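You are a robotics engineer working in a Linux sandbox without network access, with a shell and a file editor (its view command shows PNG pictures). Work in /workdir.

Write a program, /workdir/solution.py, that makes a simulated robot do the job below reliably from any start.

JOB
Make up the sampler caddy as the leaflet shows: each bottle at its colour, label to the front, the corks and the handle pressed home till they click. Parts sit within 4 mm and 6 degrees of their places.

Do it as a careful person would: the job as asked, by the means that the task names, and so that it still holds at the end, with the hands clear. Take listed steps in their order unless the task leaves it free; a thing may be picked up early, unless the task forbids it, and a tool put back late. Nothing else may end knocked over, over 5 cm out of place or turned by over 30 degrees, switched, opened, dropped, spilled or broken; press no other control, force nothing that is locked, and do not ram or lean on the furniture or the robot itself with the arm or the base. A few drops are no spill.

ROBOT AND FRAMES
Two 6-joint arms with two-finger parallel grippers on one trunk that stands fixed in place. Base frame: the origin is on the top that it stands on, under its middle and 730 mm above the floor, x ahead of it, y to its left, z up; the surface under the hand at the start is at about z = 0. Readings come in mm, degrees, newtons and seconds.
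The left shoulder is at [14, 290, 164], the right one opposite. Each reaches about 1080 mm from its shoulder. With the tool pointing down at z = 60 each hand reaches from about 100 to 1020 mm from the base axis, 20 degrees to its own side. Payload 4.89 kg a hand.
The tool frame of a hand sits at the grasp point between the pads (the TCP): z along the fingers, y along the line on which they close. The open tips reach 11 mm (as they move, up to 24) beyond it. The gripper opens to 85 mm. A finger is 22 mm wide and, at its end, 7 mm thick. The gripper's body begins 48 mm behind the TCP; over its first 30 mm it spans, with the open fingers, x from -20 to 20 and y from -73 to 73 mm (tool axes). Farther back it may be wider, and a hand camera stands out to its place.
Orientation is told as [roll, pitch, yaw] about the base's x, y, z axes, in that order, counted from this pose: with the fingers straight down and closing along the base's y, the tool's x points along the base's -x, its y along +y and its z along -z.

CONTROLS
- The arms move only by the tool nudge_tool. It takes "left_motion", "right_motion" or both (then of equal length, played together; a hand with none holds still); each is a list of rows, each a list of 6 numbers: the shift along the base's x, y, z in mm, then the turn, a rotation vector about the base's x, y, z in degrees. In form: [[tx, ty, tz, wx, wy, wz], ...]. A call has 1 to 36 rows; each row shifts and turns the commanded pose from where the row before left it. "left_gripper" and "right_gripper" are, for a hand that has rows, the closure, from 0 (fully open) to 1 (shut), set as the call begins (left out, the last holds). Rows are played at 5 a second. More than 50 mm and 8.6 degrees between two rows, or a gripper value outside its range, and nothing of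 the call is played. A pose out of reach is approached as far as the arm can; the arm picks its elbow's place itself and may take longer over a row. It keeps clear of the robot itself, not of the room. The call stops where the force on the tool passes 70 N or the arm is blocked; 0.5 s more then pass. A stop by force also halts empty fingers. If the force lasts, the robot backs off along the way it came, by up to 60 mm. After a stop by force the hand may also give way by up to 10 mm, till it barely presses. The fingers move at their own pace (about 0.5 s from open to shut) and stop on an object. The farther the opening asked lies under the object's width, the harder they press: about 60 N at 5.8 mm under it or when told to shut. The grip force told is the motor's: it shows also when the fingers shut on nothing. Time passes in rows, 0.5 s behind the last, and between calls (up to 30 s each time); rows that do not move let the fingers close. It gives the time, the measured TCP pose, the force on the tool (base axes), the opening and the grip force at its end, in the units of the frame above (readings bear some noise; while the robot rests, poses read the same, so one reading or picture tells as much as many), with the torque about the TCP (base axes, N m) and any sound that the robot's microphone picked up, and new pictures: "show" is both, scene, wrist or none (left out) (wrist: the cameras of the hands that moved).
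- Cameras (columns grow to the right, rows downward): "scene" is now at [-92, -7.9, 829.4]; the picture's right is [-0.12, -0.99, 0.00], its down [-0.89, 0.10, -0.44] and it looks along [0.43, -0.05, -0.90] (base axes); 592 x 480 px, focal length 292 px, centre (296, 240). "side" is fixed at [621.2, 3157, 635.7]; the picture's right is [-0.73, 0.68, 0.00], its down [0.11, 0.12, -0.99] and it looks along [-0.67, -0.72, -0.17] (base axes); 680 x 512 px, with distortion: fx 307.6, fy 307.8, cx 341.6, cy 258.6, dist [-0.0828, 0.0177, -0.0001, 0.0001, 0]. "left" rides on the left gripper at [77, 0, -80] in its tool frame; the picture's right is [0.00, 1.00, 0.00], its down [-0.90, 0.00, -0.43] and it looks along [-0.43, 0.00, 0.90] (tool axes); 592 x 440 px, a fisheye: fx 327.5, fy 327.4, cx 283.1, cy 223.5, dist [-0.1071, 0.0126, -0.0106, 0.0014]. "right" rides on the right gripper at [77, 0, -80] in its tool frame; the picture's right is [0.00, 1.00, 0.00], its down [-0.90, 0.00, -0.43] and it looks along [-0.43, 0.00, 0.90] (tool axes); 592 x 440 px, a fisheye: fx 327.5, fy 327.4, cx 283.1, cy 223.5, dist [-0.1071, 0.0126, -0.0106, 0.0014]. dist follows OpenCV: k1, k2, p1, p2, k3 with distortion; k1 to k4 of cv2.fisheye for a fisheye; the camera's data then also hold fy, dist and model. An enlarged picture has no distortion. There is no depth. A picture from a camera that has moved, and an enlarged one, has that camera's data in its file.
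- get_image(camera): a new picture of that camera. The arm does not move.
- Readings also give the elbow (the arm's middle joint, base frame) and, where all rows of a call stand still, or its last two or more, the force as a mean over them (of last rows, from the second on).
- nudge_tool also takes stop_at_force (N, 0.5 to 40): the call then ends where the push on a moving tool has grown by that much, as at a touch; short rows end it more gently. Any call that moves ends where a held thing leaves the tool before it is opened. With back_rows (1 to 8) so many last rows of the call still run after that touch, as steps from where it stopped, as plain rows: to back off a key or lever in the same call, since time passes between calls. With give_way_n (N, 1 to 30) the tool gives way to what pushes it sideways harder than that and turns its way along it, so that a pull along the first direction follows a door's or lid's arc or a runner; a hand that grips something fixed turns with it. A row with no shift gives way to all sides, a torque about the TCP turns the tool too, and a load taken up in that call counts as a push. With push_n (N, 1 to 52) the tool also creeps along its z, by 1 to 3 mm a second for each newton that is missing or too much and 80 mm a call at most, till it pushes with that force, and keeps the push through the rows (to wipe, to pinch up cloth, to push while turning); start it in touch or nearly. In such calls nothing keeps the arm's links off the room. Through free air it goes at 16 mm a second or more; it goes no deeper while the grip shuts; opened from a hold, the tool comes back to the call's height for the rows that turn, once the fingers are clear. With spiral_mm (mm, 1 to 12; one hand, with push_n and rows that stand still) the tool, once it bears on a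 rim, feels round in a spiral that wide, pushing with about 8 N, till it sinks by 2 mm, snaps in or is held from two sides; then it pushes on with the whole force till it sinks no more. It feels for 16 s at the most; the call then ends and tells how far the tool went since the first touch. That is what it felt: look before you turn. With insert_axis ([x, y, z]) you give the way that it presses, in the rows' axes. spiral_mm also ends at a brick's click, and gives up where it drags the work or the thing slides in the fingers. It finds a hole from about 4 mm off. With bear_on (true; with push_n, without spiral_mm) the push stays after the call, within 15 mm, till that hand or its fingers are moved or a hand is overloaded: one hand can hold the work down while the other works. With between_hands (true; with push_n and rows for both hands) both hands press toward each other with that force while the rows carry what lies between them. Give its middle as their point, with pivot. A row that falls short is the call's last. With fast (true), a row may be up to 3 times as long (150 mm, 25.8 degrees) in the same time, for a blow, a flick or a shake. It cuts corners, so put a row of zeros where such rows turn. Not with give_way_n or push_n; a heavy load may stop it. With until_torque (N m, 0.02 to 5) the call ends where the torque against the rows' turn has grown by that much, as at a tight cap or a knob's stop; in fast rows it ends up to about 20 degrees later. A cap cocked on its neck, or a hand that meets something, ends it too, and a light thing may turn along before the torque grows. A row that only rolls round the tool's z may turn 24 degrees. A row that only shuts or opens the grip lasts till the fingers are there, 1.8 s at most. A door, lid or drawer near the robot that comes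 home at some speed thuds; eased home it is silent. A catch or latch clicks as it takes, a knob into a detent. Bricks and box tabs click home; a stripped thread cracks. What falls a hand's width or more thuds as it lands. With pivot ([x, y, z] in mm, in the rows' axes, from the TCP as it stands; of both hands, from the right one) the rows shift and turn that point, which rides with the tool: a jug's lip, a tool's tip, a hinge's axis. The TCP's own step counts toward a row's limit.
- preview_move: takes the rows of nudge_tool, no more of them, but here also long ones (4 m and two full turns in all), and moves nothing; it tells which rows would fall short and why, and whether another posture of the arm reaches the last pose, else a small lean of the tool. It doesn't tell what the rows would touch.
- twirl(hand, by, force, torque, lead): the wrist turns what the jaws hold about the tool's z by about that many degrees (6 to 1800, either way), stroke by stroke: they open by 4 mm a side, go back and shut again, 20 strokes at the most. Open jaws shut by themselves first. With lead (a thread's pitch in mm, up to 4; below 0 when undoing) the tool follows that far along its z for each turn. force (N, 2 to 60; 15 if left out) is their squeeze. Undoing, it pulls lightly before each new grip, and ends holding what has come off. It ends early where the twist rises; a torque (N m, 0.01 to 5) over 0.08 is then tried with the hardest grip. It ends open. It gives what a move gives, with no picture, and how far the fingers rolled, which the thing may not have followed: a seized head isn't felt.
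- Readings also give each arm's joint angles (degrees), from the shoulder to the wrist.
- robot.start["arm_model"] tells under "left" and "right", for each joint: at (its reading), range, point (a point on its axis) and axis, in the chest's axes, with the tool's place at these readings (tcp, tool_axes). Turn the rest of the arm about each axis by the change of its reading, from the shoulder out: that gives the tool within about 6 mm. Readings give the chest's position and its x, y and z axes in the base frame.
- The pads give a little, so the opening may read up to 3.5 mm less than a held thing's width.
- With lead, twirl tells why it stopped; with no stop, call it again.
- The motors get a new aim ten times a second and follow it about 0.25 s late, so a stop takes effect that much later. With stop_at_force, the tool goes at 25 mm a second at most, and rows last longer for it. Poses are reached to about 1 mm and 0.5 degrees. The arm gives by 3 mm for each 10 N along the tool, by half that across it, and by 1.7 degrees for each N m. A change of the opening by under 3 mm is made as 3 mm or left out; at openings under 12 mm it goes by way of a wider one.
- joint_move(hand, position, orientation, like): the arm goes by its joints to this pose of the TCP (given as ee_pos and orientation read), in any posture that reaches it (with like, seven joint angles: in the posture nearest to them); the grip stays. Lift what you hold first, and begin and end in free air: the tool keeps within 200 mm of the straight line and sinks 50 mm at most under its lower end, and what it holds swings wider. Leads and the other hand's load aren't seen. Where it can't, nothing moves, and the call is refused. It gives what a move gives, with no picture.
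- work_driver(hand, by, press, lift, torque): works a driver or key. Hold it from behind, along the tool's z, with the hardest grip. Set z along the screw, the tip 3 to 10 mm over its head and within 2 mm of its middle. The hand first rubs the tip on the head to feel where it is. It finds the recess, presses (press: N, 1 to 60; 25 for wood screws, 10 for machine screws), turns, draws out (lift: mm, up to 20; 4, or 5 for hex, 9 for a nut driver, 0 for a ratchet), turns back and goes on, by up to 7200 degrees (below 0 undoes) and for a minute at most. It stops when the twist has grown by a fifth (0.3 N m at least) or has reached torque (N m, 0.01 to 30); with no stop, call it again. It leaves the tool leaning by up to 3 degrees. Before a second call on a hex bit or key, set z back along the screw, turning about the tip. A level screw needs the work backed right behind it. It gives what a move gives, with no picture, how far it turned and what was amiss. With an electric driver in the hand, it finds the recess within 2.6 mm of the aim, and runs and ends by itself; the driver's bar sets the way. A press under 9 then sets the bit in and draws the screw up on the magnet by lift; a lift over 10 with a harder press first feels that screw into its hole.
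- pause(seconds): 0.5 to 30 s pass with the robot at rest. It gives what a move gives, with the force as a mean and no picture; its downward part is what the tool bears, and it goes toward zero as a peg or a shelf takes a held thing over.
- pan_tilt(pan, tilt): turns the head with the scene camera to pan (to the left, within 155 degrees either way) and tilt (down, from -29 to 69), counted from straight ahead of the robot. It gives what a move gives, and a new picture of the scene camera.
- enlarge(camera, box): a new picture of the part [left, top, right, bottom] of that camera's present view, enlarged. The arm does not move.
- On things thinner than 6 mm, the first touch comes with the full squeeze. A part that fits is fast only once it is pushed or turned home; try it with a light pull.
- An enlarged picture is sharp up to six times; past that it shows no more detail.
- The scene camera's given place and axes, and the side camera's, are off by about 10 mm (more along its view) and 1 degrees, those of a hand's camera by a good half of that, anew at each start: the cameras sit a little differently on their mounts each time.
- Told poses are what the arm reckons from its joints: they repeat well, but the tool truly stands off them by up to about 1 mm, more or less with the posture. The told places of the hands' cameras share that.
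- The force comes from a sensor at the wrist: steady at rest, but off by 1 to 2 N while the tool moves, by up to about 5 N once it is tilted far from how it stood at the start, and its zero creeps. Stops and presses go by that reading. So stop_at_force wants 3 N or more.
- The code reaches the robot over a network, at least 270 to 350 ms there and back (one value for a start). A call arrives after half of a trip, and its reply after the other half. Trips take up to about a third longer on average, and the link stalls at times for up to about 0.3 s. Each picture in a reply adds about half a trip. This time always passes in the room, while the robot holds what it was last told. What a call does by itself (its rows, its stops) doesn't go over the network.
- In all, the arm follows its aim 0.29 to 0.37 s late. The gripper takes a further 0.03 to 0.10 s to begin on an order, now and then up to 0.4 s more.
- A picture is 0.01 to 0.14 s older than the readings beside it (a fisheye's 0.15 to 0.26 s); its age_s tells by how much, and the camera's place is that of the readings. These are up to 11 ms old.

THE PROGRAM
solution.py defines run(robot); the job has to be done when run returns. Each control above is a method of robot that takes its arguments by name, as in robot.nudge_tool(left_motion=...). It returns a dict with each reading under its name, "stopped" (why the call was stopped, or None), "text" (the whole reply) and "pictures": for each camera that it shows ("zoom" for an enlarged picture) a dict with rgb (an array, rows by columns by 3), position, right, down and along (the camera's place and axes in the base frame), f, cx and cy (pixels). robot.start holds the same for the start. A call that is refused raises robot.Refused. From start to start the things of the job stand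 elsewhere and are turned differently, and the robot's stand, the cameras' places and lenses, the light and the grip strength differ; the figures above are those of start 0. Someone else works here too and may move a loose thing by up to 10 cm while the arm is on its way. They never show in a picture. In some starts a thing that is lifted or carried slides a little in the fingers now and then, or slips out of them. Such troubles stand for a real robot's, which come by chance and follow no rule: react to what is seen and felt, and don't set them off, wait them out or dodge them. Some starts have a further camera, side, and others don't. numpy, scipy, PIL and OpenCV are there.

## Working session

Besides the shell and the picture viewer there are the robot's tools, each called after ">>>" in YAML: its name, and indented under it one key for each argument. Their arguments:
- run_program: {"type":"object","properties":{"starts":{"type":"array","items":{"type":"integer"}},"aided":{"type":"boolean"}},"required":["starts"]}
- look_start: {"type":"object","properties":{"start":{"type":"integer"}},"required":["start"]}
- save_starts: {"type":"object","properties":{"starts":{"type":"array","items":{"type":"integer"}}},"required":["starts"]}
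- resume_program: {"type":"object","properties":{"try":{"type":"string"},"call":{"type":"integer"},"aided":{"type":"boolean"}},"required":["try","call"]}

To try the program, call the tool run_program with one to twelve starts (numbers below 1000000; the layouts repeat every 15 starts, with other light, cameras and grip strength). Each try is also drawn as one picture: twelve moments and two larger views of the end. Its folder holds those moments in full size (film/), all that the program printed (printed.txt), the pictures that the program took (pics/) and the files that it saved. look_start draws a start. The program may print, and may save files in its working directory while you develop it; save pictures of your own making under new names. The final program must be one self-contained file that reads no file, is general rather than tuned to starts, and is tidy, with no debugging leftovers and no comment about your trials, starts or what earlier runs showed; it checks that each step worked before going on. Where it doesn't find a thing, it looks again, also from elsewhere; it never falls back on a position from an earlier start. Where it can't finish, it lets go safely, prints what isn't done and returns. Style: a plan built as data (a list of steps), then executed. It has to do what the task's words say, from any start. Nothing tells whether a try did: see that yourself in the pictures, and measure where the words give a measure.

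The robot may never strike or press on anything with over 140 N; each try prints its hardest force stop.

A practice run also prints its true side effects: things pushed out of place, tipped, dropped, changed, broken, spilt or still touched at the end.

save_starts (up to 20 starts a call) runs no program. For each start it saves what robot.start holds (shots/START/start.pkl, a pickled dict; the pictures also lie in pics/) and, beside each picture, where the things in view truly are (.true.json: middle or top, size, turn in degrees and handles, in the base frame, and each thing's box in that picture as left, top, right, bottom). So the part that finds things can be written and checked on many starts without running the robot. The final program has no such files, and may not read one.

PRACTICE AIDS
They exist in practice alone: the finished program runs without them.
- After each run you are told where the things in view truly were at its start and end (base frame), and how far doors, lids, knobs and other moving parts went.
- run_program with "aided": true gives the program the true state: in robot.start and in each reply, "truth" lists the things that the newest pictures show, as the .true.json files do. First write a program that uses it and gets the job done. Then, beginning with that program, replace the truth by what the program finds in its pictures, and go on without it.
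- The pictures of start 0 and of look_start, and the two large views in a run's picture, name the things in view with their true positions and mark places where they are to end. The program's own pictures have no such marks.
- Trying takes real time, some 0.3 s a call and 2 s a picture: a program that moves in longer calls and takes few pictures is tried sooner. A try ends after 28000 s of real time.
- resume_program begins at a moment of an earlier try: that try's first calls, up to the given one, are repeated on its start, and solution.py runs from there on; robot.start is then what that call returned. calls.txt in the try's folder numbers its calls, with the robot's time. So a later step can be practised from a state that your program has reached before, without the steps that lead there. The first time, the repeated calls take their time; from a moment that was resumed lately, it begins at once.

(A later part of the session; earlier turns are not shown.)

```bash
cd /workdir && cat src/50_find.py src/52_hunt.py
```

```text
# ---------------------------------------------------------------- finding parts

CELL = 2.0
BARE_TABLE = ((-0.01, -0.04), (0.02, 0.06))


def chroma(logs):
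    red, green, blue = np.moveaxis(logs, -1, 0)
    return np.stack([red - green, (red + green) / 2 - blue], -1)


def hue(shade):
    """Grows from red by way of yellow and green to blue."""
    return heading(shade) % 360


def shades_of(view):
    return chroma(np.log(cv2.GaussianBlur(view.rgb, (0, 0), 1).astype(np.float32) + 4))


def white_of(views):
    """A camera's colour cast: the commonest shade near grey, which is the table's."""
    shades, white = np.vstack([shades_of(view)[20:280:3, 60:530:3].reshape(-1, 2) for view in views]), np.zeros(2)
    for radius in (0.25, 0.2, 0.15, 0.1, 0.1, 0.1):
        distances = np.linalg.norm(shades - white, axis=1)
        white = np.median(shades[distances <= max(radius, distances.min())], axis=0)
    return white


def likeness(shades, tint):
    """From 0 to 1, how near white-balanced shades are to those between a tint's palest and deepest."""
    (pale, deep), shades = np.multiply(tint, (2, 1)), shades * (2, 1)
    share = np.clip((shades - pale) @ (deep - pale) / np.square(deep - pale).sum(), 0, 1)
    nearest = pale + share[..., None] * (deep - pale)
    miss = np.linalg.norm(shades - nearest, axis=-1) / (0.035 + 0.065 * np.linalg.norm(nearest, axis=-1))
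    return (1 / (1 + miss ** 4)).astype(np.float32)


def edge_field(image):
    """Complex numbers: their angle is twice that of the edge's normal, their size is its distinctness."""
    slope = cv2.Scharr(image, -1, 1, 0, scale=1 / 32) + 1j * cv2.Scharr(image, -1, 0, 1, scale=1 / 32)
    return np.square(slope).sum(2) / (np.square(np.abs(slope)).sum(2) + 0.04 ** 2)


def ridges(image):
    slopes = [cv2.Scharr(image, -1, *order, scale=100).astype(np.int16) for order in ((1, 0), (0, 1))]
    return cv2.Canny(*slopes, 25, 50, L2gradient=True) > 0


def uncovered(view):
    """A mask of the pixels that show the room rather than the gripper."""
    mask = view.lens.inside(np.dstack(np.meshgrid(*map(np.arange, view.lens.size))), 6).astype(np.float32)
    back = inverse(CAMERA @ view.mount.pose)
    for low, high in view.gripper.boxes:
        corners = view.lens.pixels(apply(back, lattice(*zip(low - 2, high + 2))))
        cv2.fillConvexPoly(mask, cv2.convexHull(np.clip(corners, -3000, 3000).astype(np.int32)), 0)
    return mask


class TopView:
    """Whole pictures merged into maps of level planes; only what lies in such a plane is sharp in its map."""

    def __init__(self, views, low, high):
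        self.views, self.low = views, np.array(low, float)
        xs, ys = (np.arange(a, b, 5 * CELL) + 2 * CELL for a, b in zip(low, high))
        self.grid = lattice(xs, ys, (0,)).reshape(len(xs), len(ys), 3)
        self.masks = [uncovered(view) for view in views]
        self.shades = np.array([shades_of(view) for view in views]) - white_of(views)

    def merge(self, height, images, convert):
        total, weights = 0, 0.03
        for view, mask, image in zip(self.views, self.masks, images):
            local = apply(inverse(view.camera()), self.grid + height * EZ)
            steep = ((view.camera()[2, 3] - height) / np.linalg.norm(local, axis=2)) ** 3
            maps = cv2.resize(np.dstack([view.lens.pixels(local), steep]), None, fx=5, fy=5)
            weight = view.sample(mask, maps[..., :2]) * maps[..., 2]
            total, weights = total + weight * convert(view.sample(image, maps[..., :2])), weights + weight
        return np.pad((total / weights)[1:-1, 1:-1], 1)

    def paint(self, height, tint):
        return self.merge(height, likeness(self.shades, tint), lambda image: image)

    def edges(self, height):
        return self.merge(height, [view.log for view in self.views], edge_field)

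    def bare_spots(self):
        bare = cv2.blur(self.paint(0, BARE_TABLE), (41, 41))[::20, ::20]
        return self.low + np.argwhere(bare > 0.8) * 20 * CELL

    def candidates(self, name, stance, count):
        """The likeliest poses, well apart, of a part that rests in this stance, each with its score."""
        def gather(image, cells, offsets):
            steps = np.rint(offsets[:, :2] / CELL).astype(int)
            return image[tuple(np.clip(cells[:, k, None] + steps[:, k], 0, image.shape[k] - 1) for k in (0, 1))]

        kind, _, *tint = KIT[name]
        stance = shifted(stance, apply(stance, kind.cores[0]) * (-1, -1, 0))
        shape, eye = kind.shape, apply(inverse(stance), (0, 0, 5000))
        points, spans = shape.outline(eye), unit(shape.spans) @ stance[:3, :3].T
        level = ~shape.hides(eye, points) & (np.abs(spans[:, 2]) < 0.4) & ~shape.facing.any(1)
        points, spans, cores = apply(stance, points[level]), spans[level], apply(stance, kind.cores)
        storeys = np.round(points[:, 2] / 8)
        layers = [(self.edges(points[layer, 2].mean()), points[layer], spans[layer])
                  for layer in storeys == np.unique(storeys)[:, None] if layer.mean() > 0.08]
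        paint = self.paint(cores[:, 2].mean(), tint)
        cells = np.argwhere(cv2.dilate(paint, np.ones((5, 5))) > 0.4)
        yaws = np.arange(0, 180 if stance[2, 2] > 0.9 else 360, np.degrees(3.5 / np.abs(points[:, :2]).max()))
        best, turns = np.zeros(len(cells)), np.zeros(len(cells))
        for yaw in yaws:
            axes = turn(EZ, yaw).T
            colour = gather(paint, cells, cores @ axes).mean(1)
            good = np.flatnonzero(colour > 0.3)
            score = sum((gather(field, cells[good], at @ axes) @ np.conj(np.square(along @ axes @ (1, -1j, 0)))).real
                        for field, at, along in layers)
            score *= np.minimum(colour[good], 0.8) / sum(len(at) for _, at, _ in layers)
            turns[good[score > best[good]]] = yaw
            best[good] = np.maximum(best[good], score)
        middle = apply(stance, (0, 0, kind.height / 2)) @ (1, 1j, 0)
        middles, found = cells @ (CELL, CELL * 1j) + middle * np.exp(1j * np.radians(turns)), []
        while len(found) < count and best.max(initial=0) > 0.08:
            k = best.argmax()
            found.append((best[k], upright(*(self.low + cells[k] * CELL), 0, turns[k]) @ stance))
            best[np.abs(middles - middles[k]) < 12] = 0
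        return found


def tint_shown(view, part, others):
    """How well the picture has the part's colour where the part should be; 1 if all of that is hidden."""
    cores = apply(view.place(part), part.kind.cores)
    cores = cores[view.clear(cores, others, part)]
    if not len(cores):
        return 1.0
    shades = view.sample(shades_of(view), view.lens.pixels(cores)) - view.hand.white
    return float(likeness(shades, KIT[part.name][2:]).mean())


def print_detail(sight, part, side, others):
    """Pixels for each mm of this side's print; 0 if it is turned away or hidden."""
    place, points = sight.place(part) @ upright(0, 0, 0, side), np.vstack(part.kind.prints)
    ray = inverse(place)[:3, 3] - points.mean(0)
    if -unit(ray)[1] < 0.2 or not sight.clear(apply(place, points), others, part).all():
        return 0.0
    return -unit(ray)[1] * sight.lens.focal[0] / np.linalg.norm(ray)


def print_colours(view, part, side):
    place = view.place(part) @ upright(0, 0, 0, side)
    return np.array([view.sample(view.log, view.lens.pixels(apply(place, patch))).mean(0) for patch in part.kind.prints])


def print_contrast(view, part, side):
    return float(np.linalg.norm(np.diff(print_colours(view, part, side), axis=0), axis=1).min())


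def bottle_spin(view, bottle):
    """By how much a held bottle is turned about its axis from its pose, going by its shoulder's front edge."""
    strip = lattice(np.linspace(-14, 14, 29), np.arange(-20.5, -14, 0.12), (SHOULDER,)).reshape(29, -1, 3)
    strip = strip[view.clear(apply(view.place(bottle), strip[:, 27]))]
    if len(strip) < 15:
        return 0.0
    spins, sharpness = np.arange(-15, 15.1, 0.5), []
    for spin in spins:
        image = view.sample(view.log, view.lens.pixels(apply(view.place(bottle) @ upright(0, 0, 0, spin), strip)))
        sharpness.append(np.square(np.diff(image.mean(0), axis=0)).sum())
    spin = spins[np.argmax(sharpness)]
    return spin if abs(spin) > 1.2 and max(sharpness) > 2.6 * np.median(sharpness) else 0.0


class Hunt:
    """Finds a part that may lie anyhow: many random poses are scored against the pictures, and the best bred on."""

    def __init__(self, views, name):
        self.views, self.random = views, np.random.default_rng(0)
        self.kind, _, *tint = KIT[name]
        shape, middle = self.kind.shape, (0, 0, self.kind.height / 2)
        plain = np.flatnonzero(~shape.facing.any(1))
        some = plain[np.linspace(0, len(plain) - 1, 36).astype(int)]
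        self.points = (shape.points + shape.corners * shape.radii[:, None] - middle)[some]
        self.spans, self.radii = unit(shape.spans[some]), (shape.radii * ~shape.corners.any(1))[some]
        self.cores, self.lever = self.kind.cores - middle, np.linalg.norm(self.points, axis=1).max()
        self.paints = [likeness(shades_of(view) - view.hand.white, tint) * uncovered(view) for view in views]
        self.fields = [edge_field(view.log) * ridges(view.log) * uncovered(view) for view in views]

    @staticmethod
    def lookup(image, pixels):
        return image[np.clip(pixels.imag, 0, len(image) - 1).astype(int),
                     np.clip(pixels.real, 0, image.shape[1] - 1).astype(int)]

    def project(self, view, axes, middles, points):
        """Where these points of each pose lie in the picture, as complex numbers, and how many pixels a mm is."""
        back = inverse(view.camera())
        local = (points @ (back[:3, :3] @ axes).transpose(0, 2, 1) + apply(back, middles)[:, None]).astype(np.float32)
        return (view.lens.pixels(local) + 0.5) @ (1, 1j), view.lens.focal[0] / np.maximum(local[..., 2], 50)

    def colour(self, axes, middles, points):
        return np.mean([self.lookup(paint, self.project(view, axes, middles, points)[0]).mean(1)
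                        for view, paint in zip(self.views, self.paints)], axis=0)

    def scores(self, axes, middles, blur, stride):
        """How well the pictures show the part's edges, to within blur (mm), and its colour."""
        total, chunks = np.zeros(len(axes)), np.array_split(np.arange(len(axes)), len(axes) // 2000 + 1)
        points, spans, radii = self.points[::stride], self.spans[::stride], self.radii[::stride]
        for view, field in zip(self.views, self.fields):
            sigma = max(1, blur * view.lens.focal[0] / view.camera()[2, 3])
            field = cv2.GaussianBlur(np.dstack([field.real, field.imag]), (0, 0), sigma) @ (1, 1j) * 2.5 * sigma
            field /= np.maximum(np.abs(field), 1)
            for some in chunks:
                pixels, scale = self.project(view, axes[some], middles[some], points)
                along = self.project(view, axes[some], middles[some], points + spans)[0] - pixels
                normals = 1j * along / (np.abs(along) + 1e-6)
                total[some] += (self.lookup(field, pixels + normals * radii * scale) * normals.conj() ** 2).real.mean(1)
        colour = np.concatenate([self.colour(axes[some], middles[some], self.cores) for some in chunks])
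        sunk = np.maximum(0, -2 - middles[:, 2] - (axes[:, 2] @ self.points.T).min(1))
        return total / len(self.views) * np.minimum(colour + 0.15, 0.8) - 0.02 * sunk

    def guesses(self, low, high, count):
        """Poses that are about square to the table or lean about a level edge, and have the colour in place."""
        random, n = self.random, 12 * count
        lean = np.where(random.random(n) < 0.5, random.normal(0, 3, n), random.uniform(-45, 45, n))
        turns = Rotation.from_euler("xz", np.c_[lean, random.uniform(0, 360, n)], degrees=True)
        axes = turns.as_matrix() @ Rotation.create_group("O").as_matrix()[random.integers(24, size=n)]
        ground = random.uniform(0, np.where(random.random(n) < 0.8, 25, 150))
        middles = np.c_[random.uniform(low, high, (n, 2)), ground - (axes[:, 2] @ self.points.T).min(1)]
        best = np.argsort(-self.colour(axes, middles, self.cores[[0, -1]]).clip(0, 0.7) - 0.1 * random.random(n))
        return axes[best[:count]], middles[best[:count]]

    def distinct(self, axes, middles, scores, cell, count):
        """The best poses, no two of which have their middles in the same cell."""
        order = np.argsort(-scores)
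        first = np.unique(np.floor(middles[order] / cell), axis=0, return_index=True)[1]
        best = order[np.sort(first)[:count]]
        return axes[best], middles[best], scores[best]

    def candidates(self, low, high, count):
        """The likeliest poses within these bounds, each with its score."""
        size = 2 + self.lever / 20
        axes, middles = map(np.concatenate, zip(*[self.guesses(low, high, 15000) for _ in range(10)]))
        scores = self.scores(axes, middles, size, 2)
        for share, kept, brood in ((1, 2500, 16), (0.7, 800, 30), (0.45, 300, 60), (0.3, 100, 120), (0.18, 60, 150)):
            axes, middles, _ = self.distinct(axes, middles, scores, 2 * size, kept)
            steps = self.random.normal(0, share * size, (len(axes), brood, 6)) * (np.arange(brood) > 0)[:, None]
            steps, parents = steps.reshape(-1, 6), np.repeat(np.arange(len(axes)), brood)
            axes = Rotation.from_rotvec(steps[:, 3:] * 1.3 / self.lever).as_matrix() @ axes[parents]
            middles = middles[parents] + steps[:, :3]
            scores = self.scores(axes, middles, max(share * size, 1), 1)
            best = scores.reshape(-1, brood).argmax(1) + np.arange(0, len(scores), brood)
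            axes, middles, scores = axes[best], middles[best], scores[best]
        found = zip(*self.distinct(axes, middles, scores, 3 * size, count))
        return [(score, frame(middle, turned) @ frame((0, 0, -self.kind.height / 2))) for turned, middle, score in found]
```

```bash
cd /workdir && cat src/55_scene.py
```

```text
# ---------------------------------------------------------------- what is where

TABLE = ((0, -560), (620, 560))
SURVEY = [  # the camera's aim on the table, its distance, the tool's yaw and pitch
    ((270, 130), 440, 0, 30), ((280, 290), 420, 55, -3), ((280, 290), 400, 130, -3), ((330, -60), 440, -20, 10),
    ((320, -270), 400, -90, 0), ((320, -330), 380, -30, 0), ((320, -330), 380, -130, 0)]
CALIBRATION = [(-130, 230, (0, 10, 20)), (-45, 310, (25, 15, 35)), (40, 220, (-10, 5, 20)), (125, 250, (15, 0, 30))]
PRINTED = 0.2


def camera_at(target, distance, yaw, pitch):
    """The tool pose at which the camera looks at target from that distance."""
    axes = pointing_down(yaw, pitch)
    return frame(target - axes @ (CAMERA[:3, 3] + distance * CAMERA[:3, 2]), axes)


class Scene:
    """Finds the parts with the hands' cameras and keeps track of them. One hand works at a time."""

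    def __init__(self, robot):
        self.robot, self.hands, self.hand = robot, [Hand(robot, "left"), Hand(robot, "right")], None
        self.parts, self.caddy, self.bottle_for = [], None, {}
        self.overview, self.surveys, self.bare, self.refuted = [], 0, [], []

    def known(self):
        return [part for part in self.parts if not (part.missing or part.seat is not None and self.caddy.missing)]

    def park(self, hand):
        hand.travel(hand.pose_at(np.array([-5.0 * hand.side, 385, 600, 0, 0, 0])))

    def use(self, hand):
        if self.hand is not hand:
            self.park(self.hands[hand is self.hands[0]])
            self.hand = hand

    def free_opening(self):
        return FULL_OPENING if self.hand.load is None else None

    def survey(self):
        """Whole pictures of the table, from other sides each time."""
        self.use(self.hands[0])
        views, swing = [], (0, 25, -25)[self.surveys % 3]
        self.surveys += 1
        for spot, distance, yaw, pitch in SURVEY:
            poses = [camera_at(np.r_[spot, 0], distance, yaw + change, pitch) for change in (swing, 0, -swing - 15)]
            poses = [shifted(pose, (0, 0, max(0, self.hand.safe_height(pose) - pose[2, 3]))) for pose in poses]
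            with contextlib.suppress(Fault):
                self.hand.travel_to_any([pose for pose in poses if self.hand.strain(pose) < 5], self.free_opening())
                views.append(self.hand.look())
        if not views:
            raise Fault("the table cannot be looked at")
        return views

    def look_from_best(self, middle, distance, worth, points=None):
        """A picture of a spot from the reachable tool pose that is worth most."""
        hand, options = self.hand, []
        for extra, yaw, pitch in itertools.product((0, 70, 140), AROUND, (-20, -5, 10, 25, 40)):
            pose = camera_at(middle, distance + extra, yaw, pitch)
            if pose[2, 3] >= hand.safe_height(pose) and hand.strain(pose) < 8:
                way = np.abs(hand.posture(pose) - hand.posture(hand.pose)) @ (6, 1, 1, 2, 2, 2) / 1000
                options.append((hand.strain(pose) + way - worth(pose), pose))
        hand.travel_to_any([pose for _, pose in sorted(options, key=lambda pair: pair[0])[:12]], self.free_opening())
        return hand.look(points, 20)

    def look_round(self, middle, distance, points, count=3):
        """Pictures of a spot, from well apart."""
        views = []

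        def worth(pose):
            ray = (pose @ CAMERA)[:3, 3] - middle
            novelty = min([40] + [angle_between(ray, view.camera()[:3, 3] - middle) for view in views])
            return novelty / 5 - abs(angle_between(ray, EZ) - 22) / 12 - np.linalg.norm(ray) / 150

        for _ in range(count):
            views.append(self.look_from_best(middle, distance, worth, points))
        return views

    def spot(self, top, name, stances, count):
        """The parts of this name that a top view suggests, beside those known; the likeliest first."""
        twins, found = [part.middle() for part in self.known() if part.name == name and part.hand is None], []
        for stance in stances:
            for score, pose in top.candidates(name, stance, 4 * (count + len(twins)) + 4):
                part = Part(name, pose, stance)
                spin = 160 / np.abs(part.shape.points - (0, 0, part.kind.height / 2)).max()
                search(top.views, part, [3, 3, 0, 0, 0, spin], self.known(), 1.0)
                refine(top.views, [part], [(part, part.pose, [2, 2, 0.3, 0.05, 0.05, spin])], self.known(), (1.2, 0.7))
                doubts = sum(other == name and np.linalg.norm(at - part.middle()) < 10 for other, at in self.refuted)
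                found.append((score * support(top.views, part, self.known(), (0, 1), 1.0) * 0.5 ** doubts, part))
        chosen = []
        for merit, part in sorted(found, key=lambda pair: -pair[0]):
            others = twins + [other.middle() for other in chosen if other.stands() == part.stands()]
            if merit > 0.03 and all(np.linalg.norm(part.middle() - other) > 27 for other in others):
                print('   spot', name, '%.3f' % merit, part.middle(), part.pose[2, 2:], note_error(part, top.views))  # dev
                chosen.append(part)
        return chosen[:count]

    def inspect(self, part):
        """Measure a part's whole pose from close by. False if it is not there after all."""
        views = self.look_round(part.middle(), 230, part.points())
        tilt = 1 if part.stands() else 6
        search(views, part, [4, 4, 5, tilt, tilt, 4], self.known())
        refine(views, [part], [(part, part.pose, [3, 3, 3, tilt / 2, tilt / 2, 3])], self.known(), (2, 1.2, 0.6, 0.3, 0.2))
        quality = support(views, part, self.known(), (0, 1), 0.7)
        note_fit('inspect', views[-1], part, quality, self)  # dev
        if quality < 0.5:
            self.refuted.append((part.name, part.middle()))
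        return quality >= 0.5

    def seek(self, name, near, stances):
        """Look for a part round where it was, then all over the table."""
        if not self.hand.calibrated:
            self.use(self.hands[0])
        for place in ([] if near is None else [near[:2]]) + [None]:
            if place is None:
                top = TopView(self.survey(), *TABLE)
            else:
                top = TopView(self.look_round(np.r_[place, 0], 370, None), place - 230, place + 230)
            for part in self.spot(top, name, stances, 2):
                if self.inspect(part):
                    part.home = part.pose
                    self.parts.append(part)
                    self.mind_shoulders()
                    return part
        raise Fault(f"the {name} cannot be found")

    def fetch(self, name, stances=()):
        """A loose part of this name, its place known."""
        loose = [part for part in self.parts if part.name == name and part.seat is None]
        missing = [part for part in loose if part.missing]
        if loose and not missing:
            return loose[0]
        found = self.seek(name, missing[0].middle() if missing else None, KIT[name][0].stances + list(stances))
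        self.parts = [part for part in self.parts if part not in missing[:1]]
        return found

    def lose(self, part, why):
        part.missing = True
        raise Fault(f"the {part.name} {why}")

    def find_front(self, part):
        """Turn a part's pose so that its printed side is in front. Gives a close picture of that side."""
        def odds(side):
            detail, view = max(((print_detail(view, part, side, self.known()), view) for view in self.overview),
                               key=lambda pair: pair[0])
            faces_robot = (part.pose @ upright(0, 0, 0, side))[0, 1]
            return print_contrast(view, part, side) if detail > 0.2 else PRINTED * (0.7 + 0.3 * faces_robot)

        def worth(pose):
            return 30 * min(print_detail(Sight(self.hand, pose, self.hand.lens), part, side, self.known()), 0.45)

        print('   odds', part.name, np.array([odds(side) for side in part.kind.sides]))  # dev
        for side in sorted(part.kind.sides, key=odds, reverse=True):
            view = self.look_from_best(part.middle(), 240, worth, part.points())
            if not self.fit_resting(view, part, 5, 0.5):
                self.lose(part, "is not where it was")
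            print('   side', side, '%.2f %.2f' % (print_detail(view, part, side, self.known()), print_contrast(view, part, side)))  # dev
            if print_detail(view, part, side, self.known()) > 0.3 and print_contrast(view, part, side) > PRINTED:
                part.pose, part.blank = part.pose @ upright(0, 0, 0, side), False
                note_fit('front', view, part, 0, self)  # dev
                return view
        self.lose(part, "shows no print")

    def calibrate(self, hand):
        """Measure how the camera sits on the hand, from pictures of the caddy at several turns of the wrist."""
        self.use(hand)
        caddy, views = self.caddy, []
        middle = apply(caddy.pose, (0, 0, 60))
        azimuth, before = hand.posture(camera_at(middle, 250, 0, 0))[0], caddy.pose
        for spin, distance, pitches in CALIBRATION:
            poses = [camera_at(middle, distance + extra, azimuth + spin, pitch) for extra in (0, 60) for pitch in pitches]
            poses = [pose for pose in poses if pose[2, 3] > hand.safe_height(pose) - 25]
            with contextlib.suppress(Fault):
                hand.travel_to_any(sorted(poses, key=lambda pose: round(min(hand.strain(pose), 99))), FULL_OPENING)
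                views.append(hand.look(caddy.points(), 25))
        caddy.pose = on_table(caddy.pose)
        freedom = [(caddy, caddy.pose, [8, 8, 0.2, 0.05, 0.05, 2]), (hand.mount, np.eye(4), [5, 5, 5, 0.6, 0.6, 0.6])]
        freedom += [(view.slack, np.eye(4), [0.3, 0.3, 0.3, 0.05, 0.05, 0.05]) for view in views]
        refine(views, [caddy], freedom, self.known(), (7, 5, 4, 3, 2, 1, 0.5, 0.3, 0.2))
        print('mount', untwist(hand.mount.pose), np.array([support([v], caddy, self.known(), (0, 1)) for v in views]))  # dev
        if len(views) < 3 or min(support([view], caddy, self.known(), (0, 1)) for view in views) < 0.55:
            hand.mount.pose, caddy.pose = np.eye(4), before
            hand.handicap *= 3
            self.lose(caddy, "does not look the same from all sides")
        hand.calibrated, hand.white = True, white_of(views)
        self.overview += views
        self.follow_caddy()

    def find_caddy(self):
        self.parts, self.overview = [], self.survey()
        self.parts = self.spot(TopView(self.overview, *TABLE), "caddy", CADDY.stances, 1)
        if not self.parts:
            raise Fault("the caddy cannot be found")
        self.caddy = self.parts[0]
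        self.calibrate(self.hand)

    def read_colours(self):
        """Find the caddy's front, and match the bottles to the fields of its strip in the order of their hues."""
        self.regain_caddy()
        hues = [hue(shade) for shade in chroma(print_colours(self.find_front(self.caddy), self.caddy, 0))]
        bottles = sorted((name for name in KIT if KIT[name][0] is BOTTLE), key=lambda name: hue(KIT[name][3]))
        self.bottle_for = {CELLS[k]: name for k, name in zip(np.argsort(hues), bottles)}
        print('   hues', np.array(hues), self.bottle_for)  # dev

    def take_stock(self):
        top = TopView([view for view in self.overview if view.lens.fisheye is not None], *TABLE)
        self.bare = top.bare_spots()
        for name, (kind, count, *_) in KIT.items():
            if kind is not CADDY:
                self.parts += self.spot(top, name, kind.stances[:1], count)
        places = np.array([part.pose[:2, 3] for part in self.parts])
        across = np.linalg.svd(places - places.mean(0))[2][1]
        for hand in self.hands:
            hand.room = upright(*places.mean(0), 0, wrap(heading(across), 180))
        self.mind_shoulders()
        print('   room', self.hand.room[:2, 3], heading(self.hand.room[:, 0]), self.hands[0].swing_limit)  # dev

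    def mind_shoulders(self):
        for hand in self.hands:
            hand.keep_clear_of(np.vstack([part.points() for part in self.parts]))

    def regain_caddy(self):
        """If the caddy has gone missing, find it again, with all that is in it."""
        if not self.caddy.missing:
            return
        before, hand = self.caddy.pose, self.hand
        self.caddy = self.fetch("caddy")
        reversed_ = self.caddy.pose[:3, 0] @ before[:3, 0] < 0
        self.caddy.pose = on_table(self.caddy.pose) @ upright(0, 0, 0, 180 * reversed_)
        self.follow_caddy()
        if self.bottle_for:
            self.find_front(self.caddy)
            self.follow_caddy()
        self.use(hand)

    def follow_caddy(self):
        for part in self.parts:
            if part.seat is not None:
                part.pose = self.caddy.pose @ part.seat

    def best_fit(self, view, part, poses, sigma, axes, spreads=(0.8, 0.4, 0.25)):
        """Leave a part at that one of these poses which the picture bears out best; the first has a head start."""
        fits = []
        for pose in poses:
            part.pose = pose
            refine([view], [part], [(part, pose, sigma)], self.known(), spreads)
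            fits.append((support([view], part, self.known(), axes), part.pose))
        quality, part.pose = fits[int(np.argmax([fit[0] + 0.1 * (k == 0) for k, fit in enumerate(fits)]))]
        if len(poses) > 2: print('     fits', ' '.join('%02d' % (100 * f[0]) for f in fits))  # dev
        return quality

    def fit_resting(self, view, part, reach, needed):
        """Correct a resting part's place by up to reach. False if the picture does not show it there."""
        before, spin = part.pose, 0 if part.kind is CORK and part.stands() else reach * 0.6
        search([view], part, [reach, reach, 0, 0, 0, spin], self.known())
        freedom = [(part, part.pose, [3, 3, 0.1, 0.03, 0.03, 0.01 + spin]),
                   (view.slack, np.eye(4), [0.05, 0.05, 0.4, 0.02, 0.02, 0.02])]
        refine([view], [part], freedom, self.known())
        quality = support([view], part, self.known())
        note_fit('rest', view, part, quality, self, before)  # dev
        if quality < needed:
            part.pose = before
        return quality >= needed

    def track_caddy(self, view, reach):
        """Keep to the caddy's pose unless the picture shows that it has moved. False if it is not seen nearby."""
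        caddy, before = self.caddy, self.caddy.pose
        search([view], caddy, [reach, reach, 0, 0, 0, reach * 0.6], self.known())
        self.best_fit(view, caddy, [before, caddy.pose], [0.6, 0.6, 0.1, 0.03, 0.03, 0.4], (0, 1), (1.2, 0.6, 0.3, 0.2))
        self.follow_caddy()
        yokes = [part for part in self.parts if part.kind is YOKE and part.seat is not None]
        quality = max([support([view], caddy, self.known())]
                      + [support([view], yoke, self.known(), tolerance=1) for yoke in yokes])
        note_fit('track', view, caddy, quality, self, before)  # dev
        if quality < 0.6:
            caddy.pose = before
            self.follow_caddy()
        return quality >= 0.6

    def fit_held(self, view, part, knocked=False):
        """Keep to the pose that a part was taken in, unless the picture shows that it has slid or turned."""
        before, hand = part.pose, part.hand
        sigma = [0.35, 0.5, 0.35, 0.7, 0.3, 1]
        if part.kind is BOTTLE and part.stands() and not part.blank:
            part.hold(hand, part.pose @ upright(0, 0, 0, bottle_spin(view, part)))
        if part.kind is HANDLE:
            legs = [apply(part.world(), [(x, -22, PIN), (x, 22, PIN)]) for x in (-PIN_X, PIN_X)]
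            close = hand.look(max(legs, key=lambda leg: leg[0] @ hand.pose[:3, 0]), 10)
            rolls = [before @ part.pivot @ twist([0, 0, 0, roll, 0, 0]) @ inverse(part.pivot)
                     for roll in sorted(range(-12, 13), key=abs)]
            self.best_fit(close, part, rolls, [0.35, 0.5, 0.35, 0.5, 0.3, 0.5], (3,))
            note_fit('roll', close, part, 0, self, before)  # dev
            sigma[3] = 0.3
        drops = [shifted(part.pose, -drop * view.tool[2, :3]) for drop in np.arange(0, 25, 1.5)]
        quality = self.best_fit(view, part, drops, sigma, (0, 2, 4))
        part.hold(hand, part.pose)
        if knocked or quality < 0.45:
            poses = [part.pose]
            for start in (before, part.pose):
                part.pose = start
                search([view], part, [5, 0.6, 5, 1, 12, 2], self.known())
                refine([view], [part], [(part, part.pose, [2, 0.4, 2, 0.5, 2, 1])], self.known())
                poses.append(part.pose)
            quality = self.best_fit(view, part, poses, sigma, (0, 2, 4))
            part.hold(hand, part.pose)
        note_fit('held', view, part, quality, self, before)  # dev
```

```bash
cd /workdir && cat src/60_job.py; cat devhooks.py; cat x_drop.py
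```

```text
# ---------------------------------------------------------------- the job

CORK_SEAT, HANDLE_SEAT = FLOOR + BOTTLE_HEIGHT - STEM + 1.5, POST + YOKE_THICK - PIN + 1
PLAN = [
    ("find_caddy",), ("take_stock",), ("read_colours",),
    *[("fit", "divider", x, FLOOR) for x in (-PITCH, 0, PITCH)],
    *[("fit", "bottle", x, FLOOR) for x in CELLS],
    ("fit", "yoke", 0, POST),
    *[(action, "cork", x, CORK_SEAT) for x in CELLS for action in ("fit", "press")],
    ("fit", "handle", 0, HANDLE_SEAT), ("press", "handle", 0, HANDLE_SEAT),
]
TRIES = 6


def backed_off(pose, distance):
    return shifted(pose, -distance * pose[:3, 2])


def awkwardness(tool):
    """A cost for a tool that leans far; its fingers have to close about level."""
    return 10 * max(0, 0.75 + tool[2, 2]) if tool[2, 2] < -0.4 and abs(tool[2, 1]) < 0.25 else np.inf


def grips(part):
    """The ways to take a part as it rests: (cost, the tool's pose in the part's frame, the width between the pads)."""
    kind, options = part.kind, []
    if part.stands():
        width, tips, yaws = kind.grip
        for yaw, pitch in itertools.product(yaws, (0, 15, 25, 35, -15)):
            axes, lean = pointing_down(yaw, pitch), np.sin(np.radians(pitch))
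            end = turn(EZ, yaw) @ (-9 * lean, 0, tips + 11 * abs(lean))
            cost = (pitch / 22) ** 2 + (pitch < 0) * 0.5 + (kind is BOTTLE) * ((yaw - 90) / 25) ** 2
            options.append((cost, frame(end - fingertip(width) * axes[:, 2], axes)))
    else:
        width, pads, yaws = kind.side_grip
        pitches = (35, 45, 55, 65, 135, -35, -45, -55, -65, -135)
        for spin, yaw, pitch in itertools.product(kind.sides or kind.symmetry, yaws, pitches):
            axes = pointing_down(yaw, pitch)
            options.append((0, upright(0, 0, 0, spin) @ frame(pads - (fingertip(width) - 10) * axes[:, 2], axes)))
    for cost, grip in options:
        tool = part.pose @ grip
        if awkwardness(tool) < np.inf:
            lowest = apply(tool, lattice((-11, 11), (-width / 2, width / 2), (fingertip(width),)))[:, 2].min()
            raised = shifted(tool, (0, 0, max(0, part.ground() + 0.8 - lowest)))
            yield cost + awkwardness(tool), inverse(part.pose) @ raised, width


class Job(Scene):
    """The steps of the plan. Each checks its own result and raises Fault if it has to be tried again."""

    def clash(self, tool, opening, part):
        """A cost for the hand coming too near to the table or to other parts."""
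        shape = gripper_shape(opening)
        shape.solid((20, -28, -115), (102, 28, -60))
        shape.solid((-45, -45, -290), (45, 45, -110))
        points = np.vstack([other.points() for other in self.parts if other is not part])
        gap = min(shape.distance(apply(inverse(tool), points)).min(), apply(tool, HAND_CORNERS[4:])[:, 2].min() - BOARD)
        return max(0, 7 - gap) ** 2 / 3

    def resting_places(self, part):
        """Poses, each with a cost, in which a part could be left on the bare table; standing is best."""
        if part.kind is HANDLE:
            return [(0, part.home)]
        others = np.vstack([other.points()[:, :2] for other in self.parts if other is not part])
        bases = np.array([hand.base[:2] for hand in self.hands] + [(0, 0)])
        room = 40 + np.abs(part.shape.points[:, :2]).max()
        spots = [spot for spot in self.bare if spot[0] < 400 and np.linalg.norm(bases - spot, axis=1).min() > 170
                 and np.linalg.norm(others - spot, axis=1).min() > room]
        spots.sort(key=lambda spot: np.linalg.norm(spot - (240, 80)))
        stances = [(0, np.eye(4))]
        if part.kind is CORK:
            stances += [(8, fallen(EX, 90, 14.4)[0] @ upright(0, 0, 0, spin)) for spin in AROUND]
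        return [(cost, upright(*spot, 0, yaw) @ stance) for spot in spots[:12:2] for yaw in AROUND
                for cost, stance in stances]

    def ways_to(self, goals, hand, part, grip, width):
        """The goals that the hand can bring a part to with this grip, each with a cost."""
        for cost, goal in goals:
            end = goal @ grip
            cost += awkwardness(end) + (part.kind is CORK) * (end[:3, 1] @ self.caddy.pose[:3, 0]) ** 2
            if cost < 50:
                cost += hand.strain(end) + hand.strain(shifted(end, (0, 0, 50)))
            if cost < 50:
                yield cost + self.clash(end, width + 10, part), goal

    def choose(self, part, goals):
        """The hand, grip, width and goal that suit the arm best, and that the robot says it can reach."""
        options = []
        for hand, (cost, grip, width) in itertools.product(self.hands, list(grips(part))):
            tool = part.pose @ grip
            spin = hand.posture(tool)[5]
            cost += hand.handicap + hand.strain(tool) + hand.strain(backed_off(tool, 55))
            if cost < 50:
                cost += self.clash(tool, width + 24, part) + abs(hand.posture(hand.pose)[5] - spin) / 600
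                ways = [(cost + extra + abs(hand.posture(goal @ grip)[5] - spin) / 400, hand, grip, width, goal)
                        for extra, goal in self.ways_to(goals, hand, part, grip, width)]
                options += sorted(ways, key=lambda option: option[0])[:2]
        options.sort(key=lambda option: option[0])
        for k, (cost, hand, grip, width, goal) in enumerate(options):
            if sum(option[1] is hand for option in options[:k]) > 14:
                continue
            self.use(hand)
            tool, load = part.pose @ grip, apply(inverse(grip), part.shape.points)
            way = hand.route(hand.aim, backed_off(tool, 55))[::3] + [tool] * 2 + hand.route(tool, goal @ grip, load)
            if hand.reaches(way):
                print('choose', part.name, round(cost, 2), hand.name, Rotation.from_matrix(grip[:3, :3] @ DOWN).as_euler('ZYX', degrees=True).round(), goal[:3, 3])  # dev
                return hand, grip, width, goal
        raise Fault(f"there is no way to take the {part.name}")

    def pick(self, part, goals):
        """Take a part so that it can be brought to one of the goals, and give that goal."""
        hand, grip, width, goal = self.choose(part, goals)
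        if not hand.calibrated:
            self.calibrate(hand)
        opening = width + 24
        if not hand.approach(backed_off(part.pose @ grip, 55), opening):
            self.lose(part, "has something in the way")
        if not self.fit_resting(hand.look(part.points(), 20), part, 6, 0.65 if part.stands() else 0.5):
            self.lose(part, "is not where it was")
        tool = part.pose @ grip
        if not hand.creep([(backed_off(tool, 10), 5), (tool, 5 if part.stands() else 2), (tool, 5)], 6):
            if apart(hand.pose, tool)[0] > (2 if part.stands() else 8):
                hand.move(backed_off(tool, 55))
                self.lose(part, "has something in the way")
            hand.rise(1)
        hand.fingers(0)
        if abs(hand.opening - width) > 2.5:
            hand.fingers(opening)
            hand.move(backed_off(tool, 55))
            self.lose(part, "was missed by the fingers")
        error = untwist(inverse(hand.pose) @ tool)
        print('  grasp error', error, hand.opening, hand.reply[hand.name + '_grip_force'])  # dev
        error[[1, 3] if part.kind is BOTTLE and part.stands() else [1, 3, 5]] = 0
        part.home, part.width = part.pose if part.stands() else part.home, width
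        part.hold(hand, twist(error) @ inverse(grip))
        part.firm = part.pose  # dev
        hand.heard.clear()
        return goal

    def check_hold(self, part):
        if abs(part.hand.opening - part.width) > 3:
            part.leave(part.world())
            self.lose(part, "has slipped out")

    def release(self, part, pose):
        hand = part.hand
        hand.fingers(part.width + 10)
        part.leave(pose)
        hand.move(backed_off(hand.aim, 45), 20)

    def set_down(self, part):
        """Leave the held part on the table, to be looked at and taken afresh."""
        hand, grip = part.hand, inverse(part.pose)
        ways = sorted(self.ways_to(self.resting_places(part), hand, part, grip, part.width), key=lambda way: way[0])
        goal = next((goal for _, goal in ways[:12] if hand.reaches(hand.route(hand.aim, goal @ grip))), part.home)
        print('  set down', part.name, goal[:3, 3], [round(w[0], 1) for w in ways[:3]])  # dev
        if hand.approach(shifted(goal @ grip, (0, 0, 35)), lift=25):
            self.check_hold(part)
            self.fit_held(hand.look(part.points(), 20), part)
            tool = goal @ inverse(part.pose)
            hand.creep([(shifted(tool, (0, 0, 25)), 4), (shifted(tool, (0, 0, 6)), 4), (shifted(tool, (0, 0, -8)), 1.5)], 4)
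        self.check_hold(part)
        print('  down at', row(goal, part.world()), hand.force)  # dev
        self.release(part, part.world())
        part.missing = True

    def carrying(self, part, seat, height):
        """The tool pose that holds the part over its seat with its foot at this height."""
        goal = self.caddy.pose @ seat
        return shifted(goal, (0, 0, height - goal[2, 3])) @ inverse(part.pose)

    def bring(self, part, seat, lift, knocked):
        """Carry the part over the caddy, to where the camera sees both, and check on both."""
        hand = part.hand

        def worth(tool):
            seen = Sight(hand, tool, hand.lens).visible(self.caddy, self.known())[1]
            return min(seen.sum(), 170) - 0.3 * apart(tool, above)[0] - 20 * hand.strain(tool)

        for _ in range(3):
            above = self.carrying(part, seat, hand.clearance)
            offsets = lattice((0, -40, 40), (0, -55, 55), (0,)) @ turn(EZ, heading(above[:3, 0])).T
            hand.travel_to_any(sorted((shifted(above, offset) for offset in offsets), key=worth, reverse=True), lift=lift)
            self.check_hold(part)
            view, lift = hand.look(np.vstack([self.caddy.points(), part.points()]), 15), 0
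            self.fit_held(view, part, knocked)
            if self.track_caddy(view, 8):
                return
            self.caddy.missing = True
            self.regain_caddy()
        raise Fault("the caddy cannot be made out")

    def insert(self, part, seat, spiral):
        """Lower the held part into its seat. True if it comes to bear there and nowhere higher."""
        hand, kind, bottom = part.hand, part.kind, seat[2, 3]
        clear_of_post = shifted(seat, seat[:3, 3] * (-0.035 * (kind is BOTTLE), 0, 0))
        arrived = hand.approach(self.carrying(part, clear_of_post, kind.entry + 14))
        self.check_hold(part)
        cell = apply(self.caddy.pose @ upright(seat[0, 3], 0, 40), lattice((-45, 45), (-30, 30), (0,)))
        view = hand.look(np.vstack([part.points(), cell]), 15)
        self.fit_held(view, part)
        if not arrived or kind in (DIVIDER, BOTTLE) and not self.track_caddy(view, 2):
            return False
        hand.settle(self.carrying(part, seat, kind.entry + 5))
        heights = [(kind.entry - 6, 1.5), (min(kind.entry - 7, bottom + 5), 5), (bottom - 4, 1.5)]
        hand.creep([(self.carrying(part, seat, height), step) for height, step in heights], 4.5)
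        print('  depth %.1f' % (part.world()[2, 3] - bottom), hand.force)  # dev
        self.check_hold(part)
        if abs(part.world()[2, 3] - bottom) > 3:
            self.fit_held(hand.look(np.vstack([part.points(), cell]), 15), part)
        if bottom + 3 < part.world()[2, 3] < kind.entry + 1.5 and spiral:
            hand.push(8, 4, spiral_mm=spiral)
            print('  SPIRAL %.1f' % (part.world()[2, 3] - bottom), hand.force)  # dev
            if bottom + 3 < part.world()[2, 3] < kind.entry - 8:
                hand.creep([(shifted(hand.aim, (0, 0, bottom - 4 - part.world()[2, 3])), 2)], 4.5)
                print('  depth after %.1f' % (part.world()[2, 3] - bottom), hand.force)  # dev
        self.check_hold(part)
        return abs(part.world()[2, 3] - bottom) < 3

    def put(self, part, seat):
        """Seat the held part, let go, and look whether it has stayed."""
        hand, entry = part.hand, part.kind.entry
        for attempt, spiral in enumerate((0, 0, 0, 2.5, 0) if part.kind is HANDLE else (2.5, 2.5, 4.5)):
            self.bring(part, seat, max(5, entry + 8 - part.world()[2, 3]) if attempt else 25, attempt > 0)
            if self.insert(part, seat, spiral):
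                break
        else:
            hand.rise(entry + 8 - part.world()[2, 3])
            raise Fault(f"the {part.name} does not go in")
        self.release(part, self.caddy.pose @ seat)
        part.seat, part.clicked = seat, hand.heard_click()
        view = hand.look(self.caddy.points(), 15)
        self.caddy.missing = not self.track_caddy(view, 3)
        print('  tint %.2f' % tint_shown(view, part, self.known()))  # dev
        if tint_shown(view, part, self.known()) < 0.12:
            part.seat = None
            self.lose(part, "is not seen in its seat")

    def nearest_seat(self, pose, part, slot):
        seats = [slot @ upright(0, 0, 0, spin) for spin in part.kind.symmetry]
        return min(seats, key=lambda seat: apart(pose, self.caddy.pose @ seat)[1])

    def stand_up(self, part):
        """Set a fallen part upright on the table; one that lies on its head takes two turns."""
        for _ in range(3):
            self.pick(part, self.resting_places(part))
            self.set_down(part)
            part = self.fetch(part.name)
            if part.stands():
                return part
        raise Fault(f"the {part.name} does not stay upright")

    def fit(self, name, x, z):
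        """Put a part into its slot in the caddy, unless it has dropped right into it."""
        name, slot = self.bottle_for[x] if name == "bottle" else name, upright(x, 0, z)
        self.regain_caddy()
        part = self.fetch(name, standing(z))
        if not part.stands() and part.kind is not HANDLE:
            part = self.stand_up(part)
        if part.blank:
            self.find_front(part)
        seat = self.nearest_seat(part.pose, part, slot)
        distance, angle = apart(part.pose, self.caddy.pose @ seat)
        if distance < 3 and angle < (16 if part.kind is CORK else 5):
            part.seat = seat
        else:
            goals = [(0, self.caddy.pose @ slot @ upright(0, 0, 0, spin)) for spin in part.kind.symmetry]
            self.put(part, self.nearest_seat(self.pick(part, goals), part, slot))
        self.mind_shoulders()
        for hand in self.hands:
            hand.clearance = max(hand.clearance, z + part.kind.height + 15)

    def press(self, name, x, z):
        """Push a seated part home with the shut fingers, harder each time, till it clicks."""
        part = next(part for part in self.parts if part.seat is not None and np.allclose(part.seat[:3, 3], (x, 0, z)))
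        if part.clicked:
            return
        self.regain_caddy()
        hand, top = self.hand, apply(part.pose, (0, 0, part.kind.height + fingertip(0)))
        yaws = heading(-hand.pose[:3, 0]) + np.array([0, 90, -90, 180])
        hand.travel_to_any([frame(top + 14 * EZ, pointing_down(yaw)) for yaw in yaws], 0)
        tool = frame(top, hand.aim[:3, :3])
        hand.heard.clear()
        touched = not hand.creep([(shifted(tool, (0, 0, 5)), 4), (shifted(tool, (0, 0, -6)), 2)], 4)
        print('  touch %.1f' % (hand.pose[2, 3] - top[2]), hand.heard)  # dev
        for force in (22, 38, 52, 52):
            if touched and not hand.heard_click():
                hand.push(force, 4)
                print('  push', force, '%.1f' % (hand.pose[2, 3] - top[2]), hand.heard)  # dev
        hand.move(shifted(tool, (0, 0, 20)), 10)
        part.clicked = hand.heard_click()
        if not part.clicked:
            self.caddy.missing = True
            raise Fault(f"the {name} did not click")

    def empty_hand(self):
        part = self.hand and self.hand.load
        if part:
            self.hand.fingers(0)
            with contextlib.suppress(Fault):
                self.check_hold(part)
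            if not part.missing:
                self.set_down(part)

    def perform(self, step):
        for _ in range(TRIES):
            try:
                self.empty_hand()
                getattr(self, step[0])(*step[1:])
                return True
            except (Fault, self.robot.Refused) as fault:
                print(f"{describe(step)}: {fault}")
        return False

    def withdraw(self):
        """Let go of what is still held, as low as it gets, and take the hands away."""
        for hand in self.hands:
            with contextlib.suppress(Fault, self.robot.Refused):
                if hand.load:
                    self.use(hand)
                    self.empty_hand()
            with contextlib.suppress(Fault, self.robot.Refused):
                if hand.load:
                    hand.creep([(shifted(hand.aim, (0, 0, -hand.load.points()[:, 2].min() - 8)), 4)], 4)
                    self.release(hand.load, hand.load.world())
                if hand is self.hand:
                    self.park(hand)


def describe(step):
    return step[0].replace("_", " ") + (f" the {step[1]} at {step[2]:.0f} mm" if step[1:] else "")


def run(robot):
    job = Job(robot)
    done = len(list(itertools.takewhile(job.perform, PLAN)))
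    job.withdraw()
    print("Not done: " + "; ".join(map(describe, PLAN[done:])) if PLAN[done:] else "The caddy is made up.")


# dev hooks
import pickle, time
np.set_printoptions(precision=2, suppress=True, linewidth=200)
LOG = dict(views=[], fits=[], truth={})
TRUTH = {}
NAMES = {'sampler caddy': 'caddy', 'caddy divider': 'divider', 'neck yoke': 'yoke', 'wood topped cork': 'cork', 'caddy handle': 'handle',
         'lemon sampler bottle': 'lemon bottle', 'melon sampler bottle': 'melon bottle', 'pistachio sampler bottle': 'pistachio bottle', 'aniseed sampler bottle': 'aniseed bottle'}
def kind_of(name):
    return dict(caddy=CADDY, divider=DIVIDER, yoke=YOKE, cork=CORK, handle=HANDLE, bottle=BOTTLE)[name.split()[-1]]
def things(truth):
    if truth is None: return []
    if isinstance(truth, dict): truth = truth.get('things', sum([v if isinstance(v, list) else v.get('things', []) for v in truth.values() if isinstance(v, (list, dict))], []))
    return [t for t in truth if t['name'] in NAMES]
def note_call(hand, chunk, options):
    r = hand.reply
    extra = {k: v for k, v in r.items() if k not in ('text', 'pictures', 'truth', 'stopped', 'clock') and not k.startswith(('left', 'right', 'chest', 'head', 'stopped'))}
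    touch = 'changed by as much' in (r['stopped'] or '')
    if extra or not touch and (r['stopped'] or apart(hand.pose, chunk[-1])[0] > 3 and 'push_n' not in options):
        print('   [%.0f]' % r['clock'], hand.name, 'at', hand.pose[:3, 3], 'off', row(hand.pose, chunk[-1]), 'f', hand.force, 'w', hand.opening, (r['stopped'] or '')[:160], extra)
    LOG['clock'] = r['clock']; LOG.setdefault('calls', []).append({k: v for k, v in r.items() if k not in ('pictures', 'truth', 'text')})
def note_view(view, reply):
    pic = reply['pictures'].get('zoom') or reply['pictures'][view.hand.name]
    view.index = len(LOG['views']); view.truth = things(reply.get('truth'))
    LOG['views'].append(dict(pic={**pic, 'rgb': cv2.imencode('.jpg', pic['rgb'], [cv2.IMWRITE_JPEG_QUALITY, 97, cv2.IMWRITE_JPEG_SAMPLING_FACTOR, cv2.IMWRITE_JPEG_SAMPLING_FACTOR_444])[1]}, tool=view.tool, w=view.hand.opening, hand=view.hand.name, mount=view.mount.pose.copy(), truth=view.truth, clock=LOG.get('clock')))
    for t in view.truth:
        seen = TRUTH.setdefault('seen', [])
        if np.linalg.norm(view.tool[:3, 3] - t['centre']) > 90 or view.hand.opening > 44:
            if not any(u['name'] == t['name'] and np.linalg.norm(np.subtract(u['centre'], t['centre'])) < 4 and abs(wrap(u['yaw'] - t['yaw'])) < 5 for u in seen):
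                seen.append(t)
                if view.index > 6 and not (abs(t['centre'][1] + 60) < 170 and t['tilt'] < 3 and NAMES[t['name']] != 'caddy'): print('     NEW PLACE', t['name'], t['centre'], t['yaw'], 'tilt', t['tilt'])
    TRUTH['last'] = view.truth
    TRUTH.setdefault('all', []).extend(view.truth)
def nearest_truth(part, truth):
    middle = apply(part.world(), (0, 0, part.kind.height / 2))
    c = [t for t in truth if NAMES[t['name']] == part.name]
    return min(c, key=lambda t: np.linalg.norm(middle - t['centre'])) if c else None
def note_fit(tag, view, part, quality, job, before=None):
    t = nearest_truth(part, view.truth); w = part.world(); s = ''
    if t:
        s = 'vs truth %s yaw %.1f tilt %s' % (apply(w, (0, 0, part.kind.height / 2)) - t['centre'], wrap(heading(w[:, 0]) - t['yaw'], 360 if part.kind in (BOTTLE, CADDY) else 180), t['tilt'])
    if t and tag == 'held':
        e = apply(part.hand.pose @ part.firm, (0, 0, part.kind.height / 2)) - t['centre']
        if np.abs(e).max() > 1.8: s += ' SLIDE %s' % -e
    print('  [%.0f] v%d %s %s q=%.2f' % (LOG.get('clock', 0), view.index, tag, part.name, quality), w[:3, 3], '' if before is None else 'moved %s' % part.away_from(before), s)
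    LOG['fits'].append(dict(view=view.index, tag=tag, name=part.name, pose=part.pose.copy(), held=part.hand is not None, q=quality, before=before, firm=getattr(part, 'firm', None), slack=view.slack.pose.copy(),
                            others=[(p.name, p.pose.copy(), p.hand is not None) for p in job.known() if p is not part]))
def note_error(part, views):
    t = nearest_truth(part, [t for v in views for t in v.truth])
    return '' if t is None else 'vs truth %s' % (part.middle() - t['centre'])
def note_end():
    pickle.dump(LOG, open('log.pkl', 'wb'))
_run = run
def run(robot):
    try: _run(robot)
    finally: note_end()

def run(robot):
    import builtins
    job = Job(robot); P = builtins.print
    builtins.print = lambda *a: P(*a) if 'leant' in str(a) or 'blocked' in str(a) else None
    try:
        for step in PLAN[:3]: job.perform(step)
        rng = np.random.default_rng(int(abs(job.caddy.pose[0, 3]) * 1000))
        LOG['drops'] = []
        names = ['divider'] * 3 + ['yoke', 'handle', 'lemon bottle', 'pistachio bottle', 'aniseed bottle', 'melon bottle'] + ['cork'] * 4
        for name in names:
            c = [p for p in job.known() if p.name == name]
            if not c: continue
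            part = c[0]
            try:
                job.pick(part, [(0, shifted(part.pose, (0, 0, 100)))])
                hand = part.hand
                hand.rise(rng.uniform(40, 130))
                far = rng.random() < 0.25
                if far:
                    hand.rise(max(0, 175 - part.points()[:, 2].min()))
                    hand.move(shifted(hand.aim, np.r_[(job.caddy.pose[:2, 3] - hand.aim[:2, 3]) * rng.uniform(0.3, 1), 0]))
                hand.move(hand.aim @ twist(rng.normal(0, 1, 6) * [1, .5, 0, 1, 2, 1]))
                hand.heard.clear(); hand.fingers(part.width + 10)
                part.leave(part.world()); part.missing = True
                hand.rise(30); hand.rise(1)
                at = np.r_[part.middle()[:2], 25]; first = len(LOG['views'])
                views = job.look_round(at, 310, at + 130 * np.vstack([np.eye(3)[:2], -np.eye(3)[:2]]), 5)
                LOG['drops'].append(dict(name=name, at=part.pose.copy(), views=list(range(first, first + 5)), white=hand.white, known=[(p.name, p.pose.copy()) for p in job.known()], room=hand.room))
                P('D', name[:4], 'far' * far, ','.join(hand.heard), end='; ')
            except Fault as f:
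                P('F', name, str(f)[-60:], end='; ')
                if job.hand.load: job.hand.fingers(85); job.hand.load.missing = True; job.hand.load.leave(job.hand.load.world())
        job.park(job.hand)
    finally:
        builtins.print = P; note_end()
```

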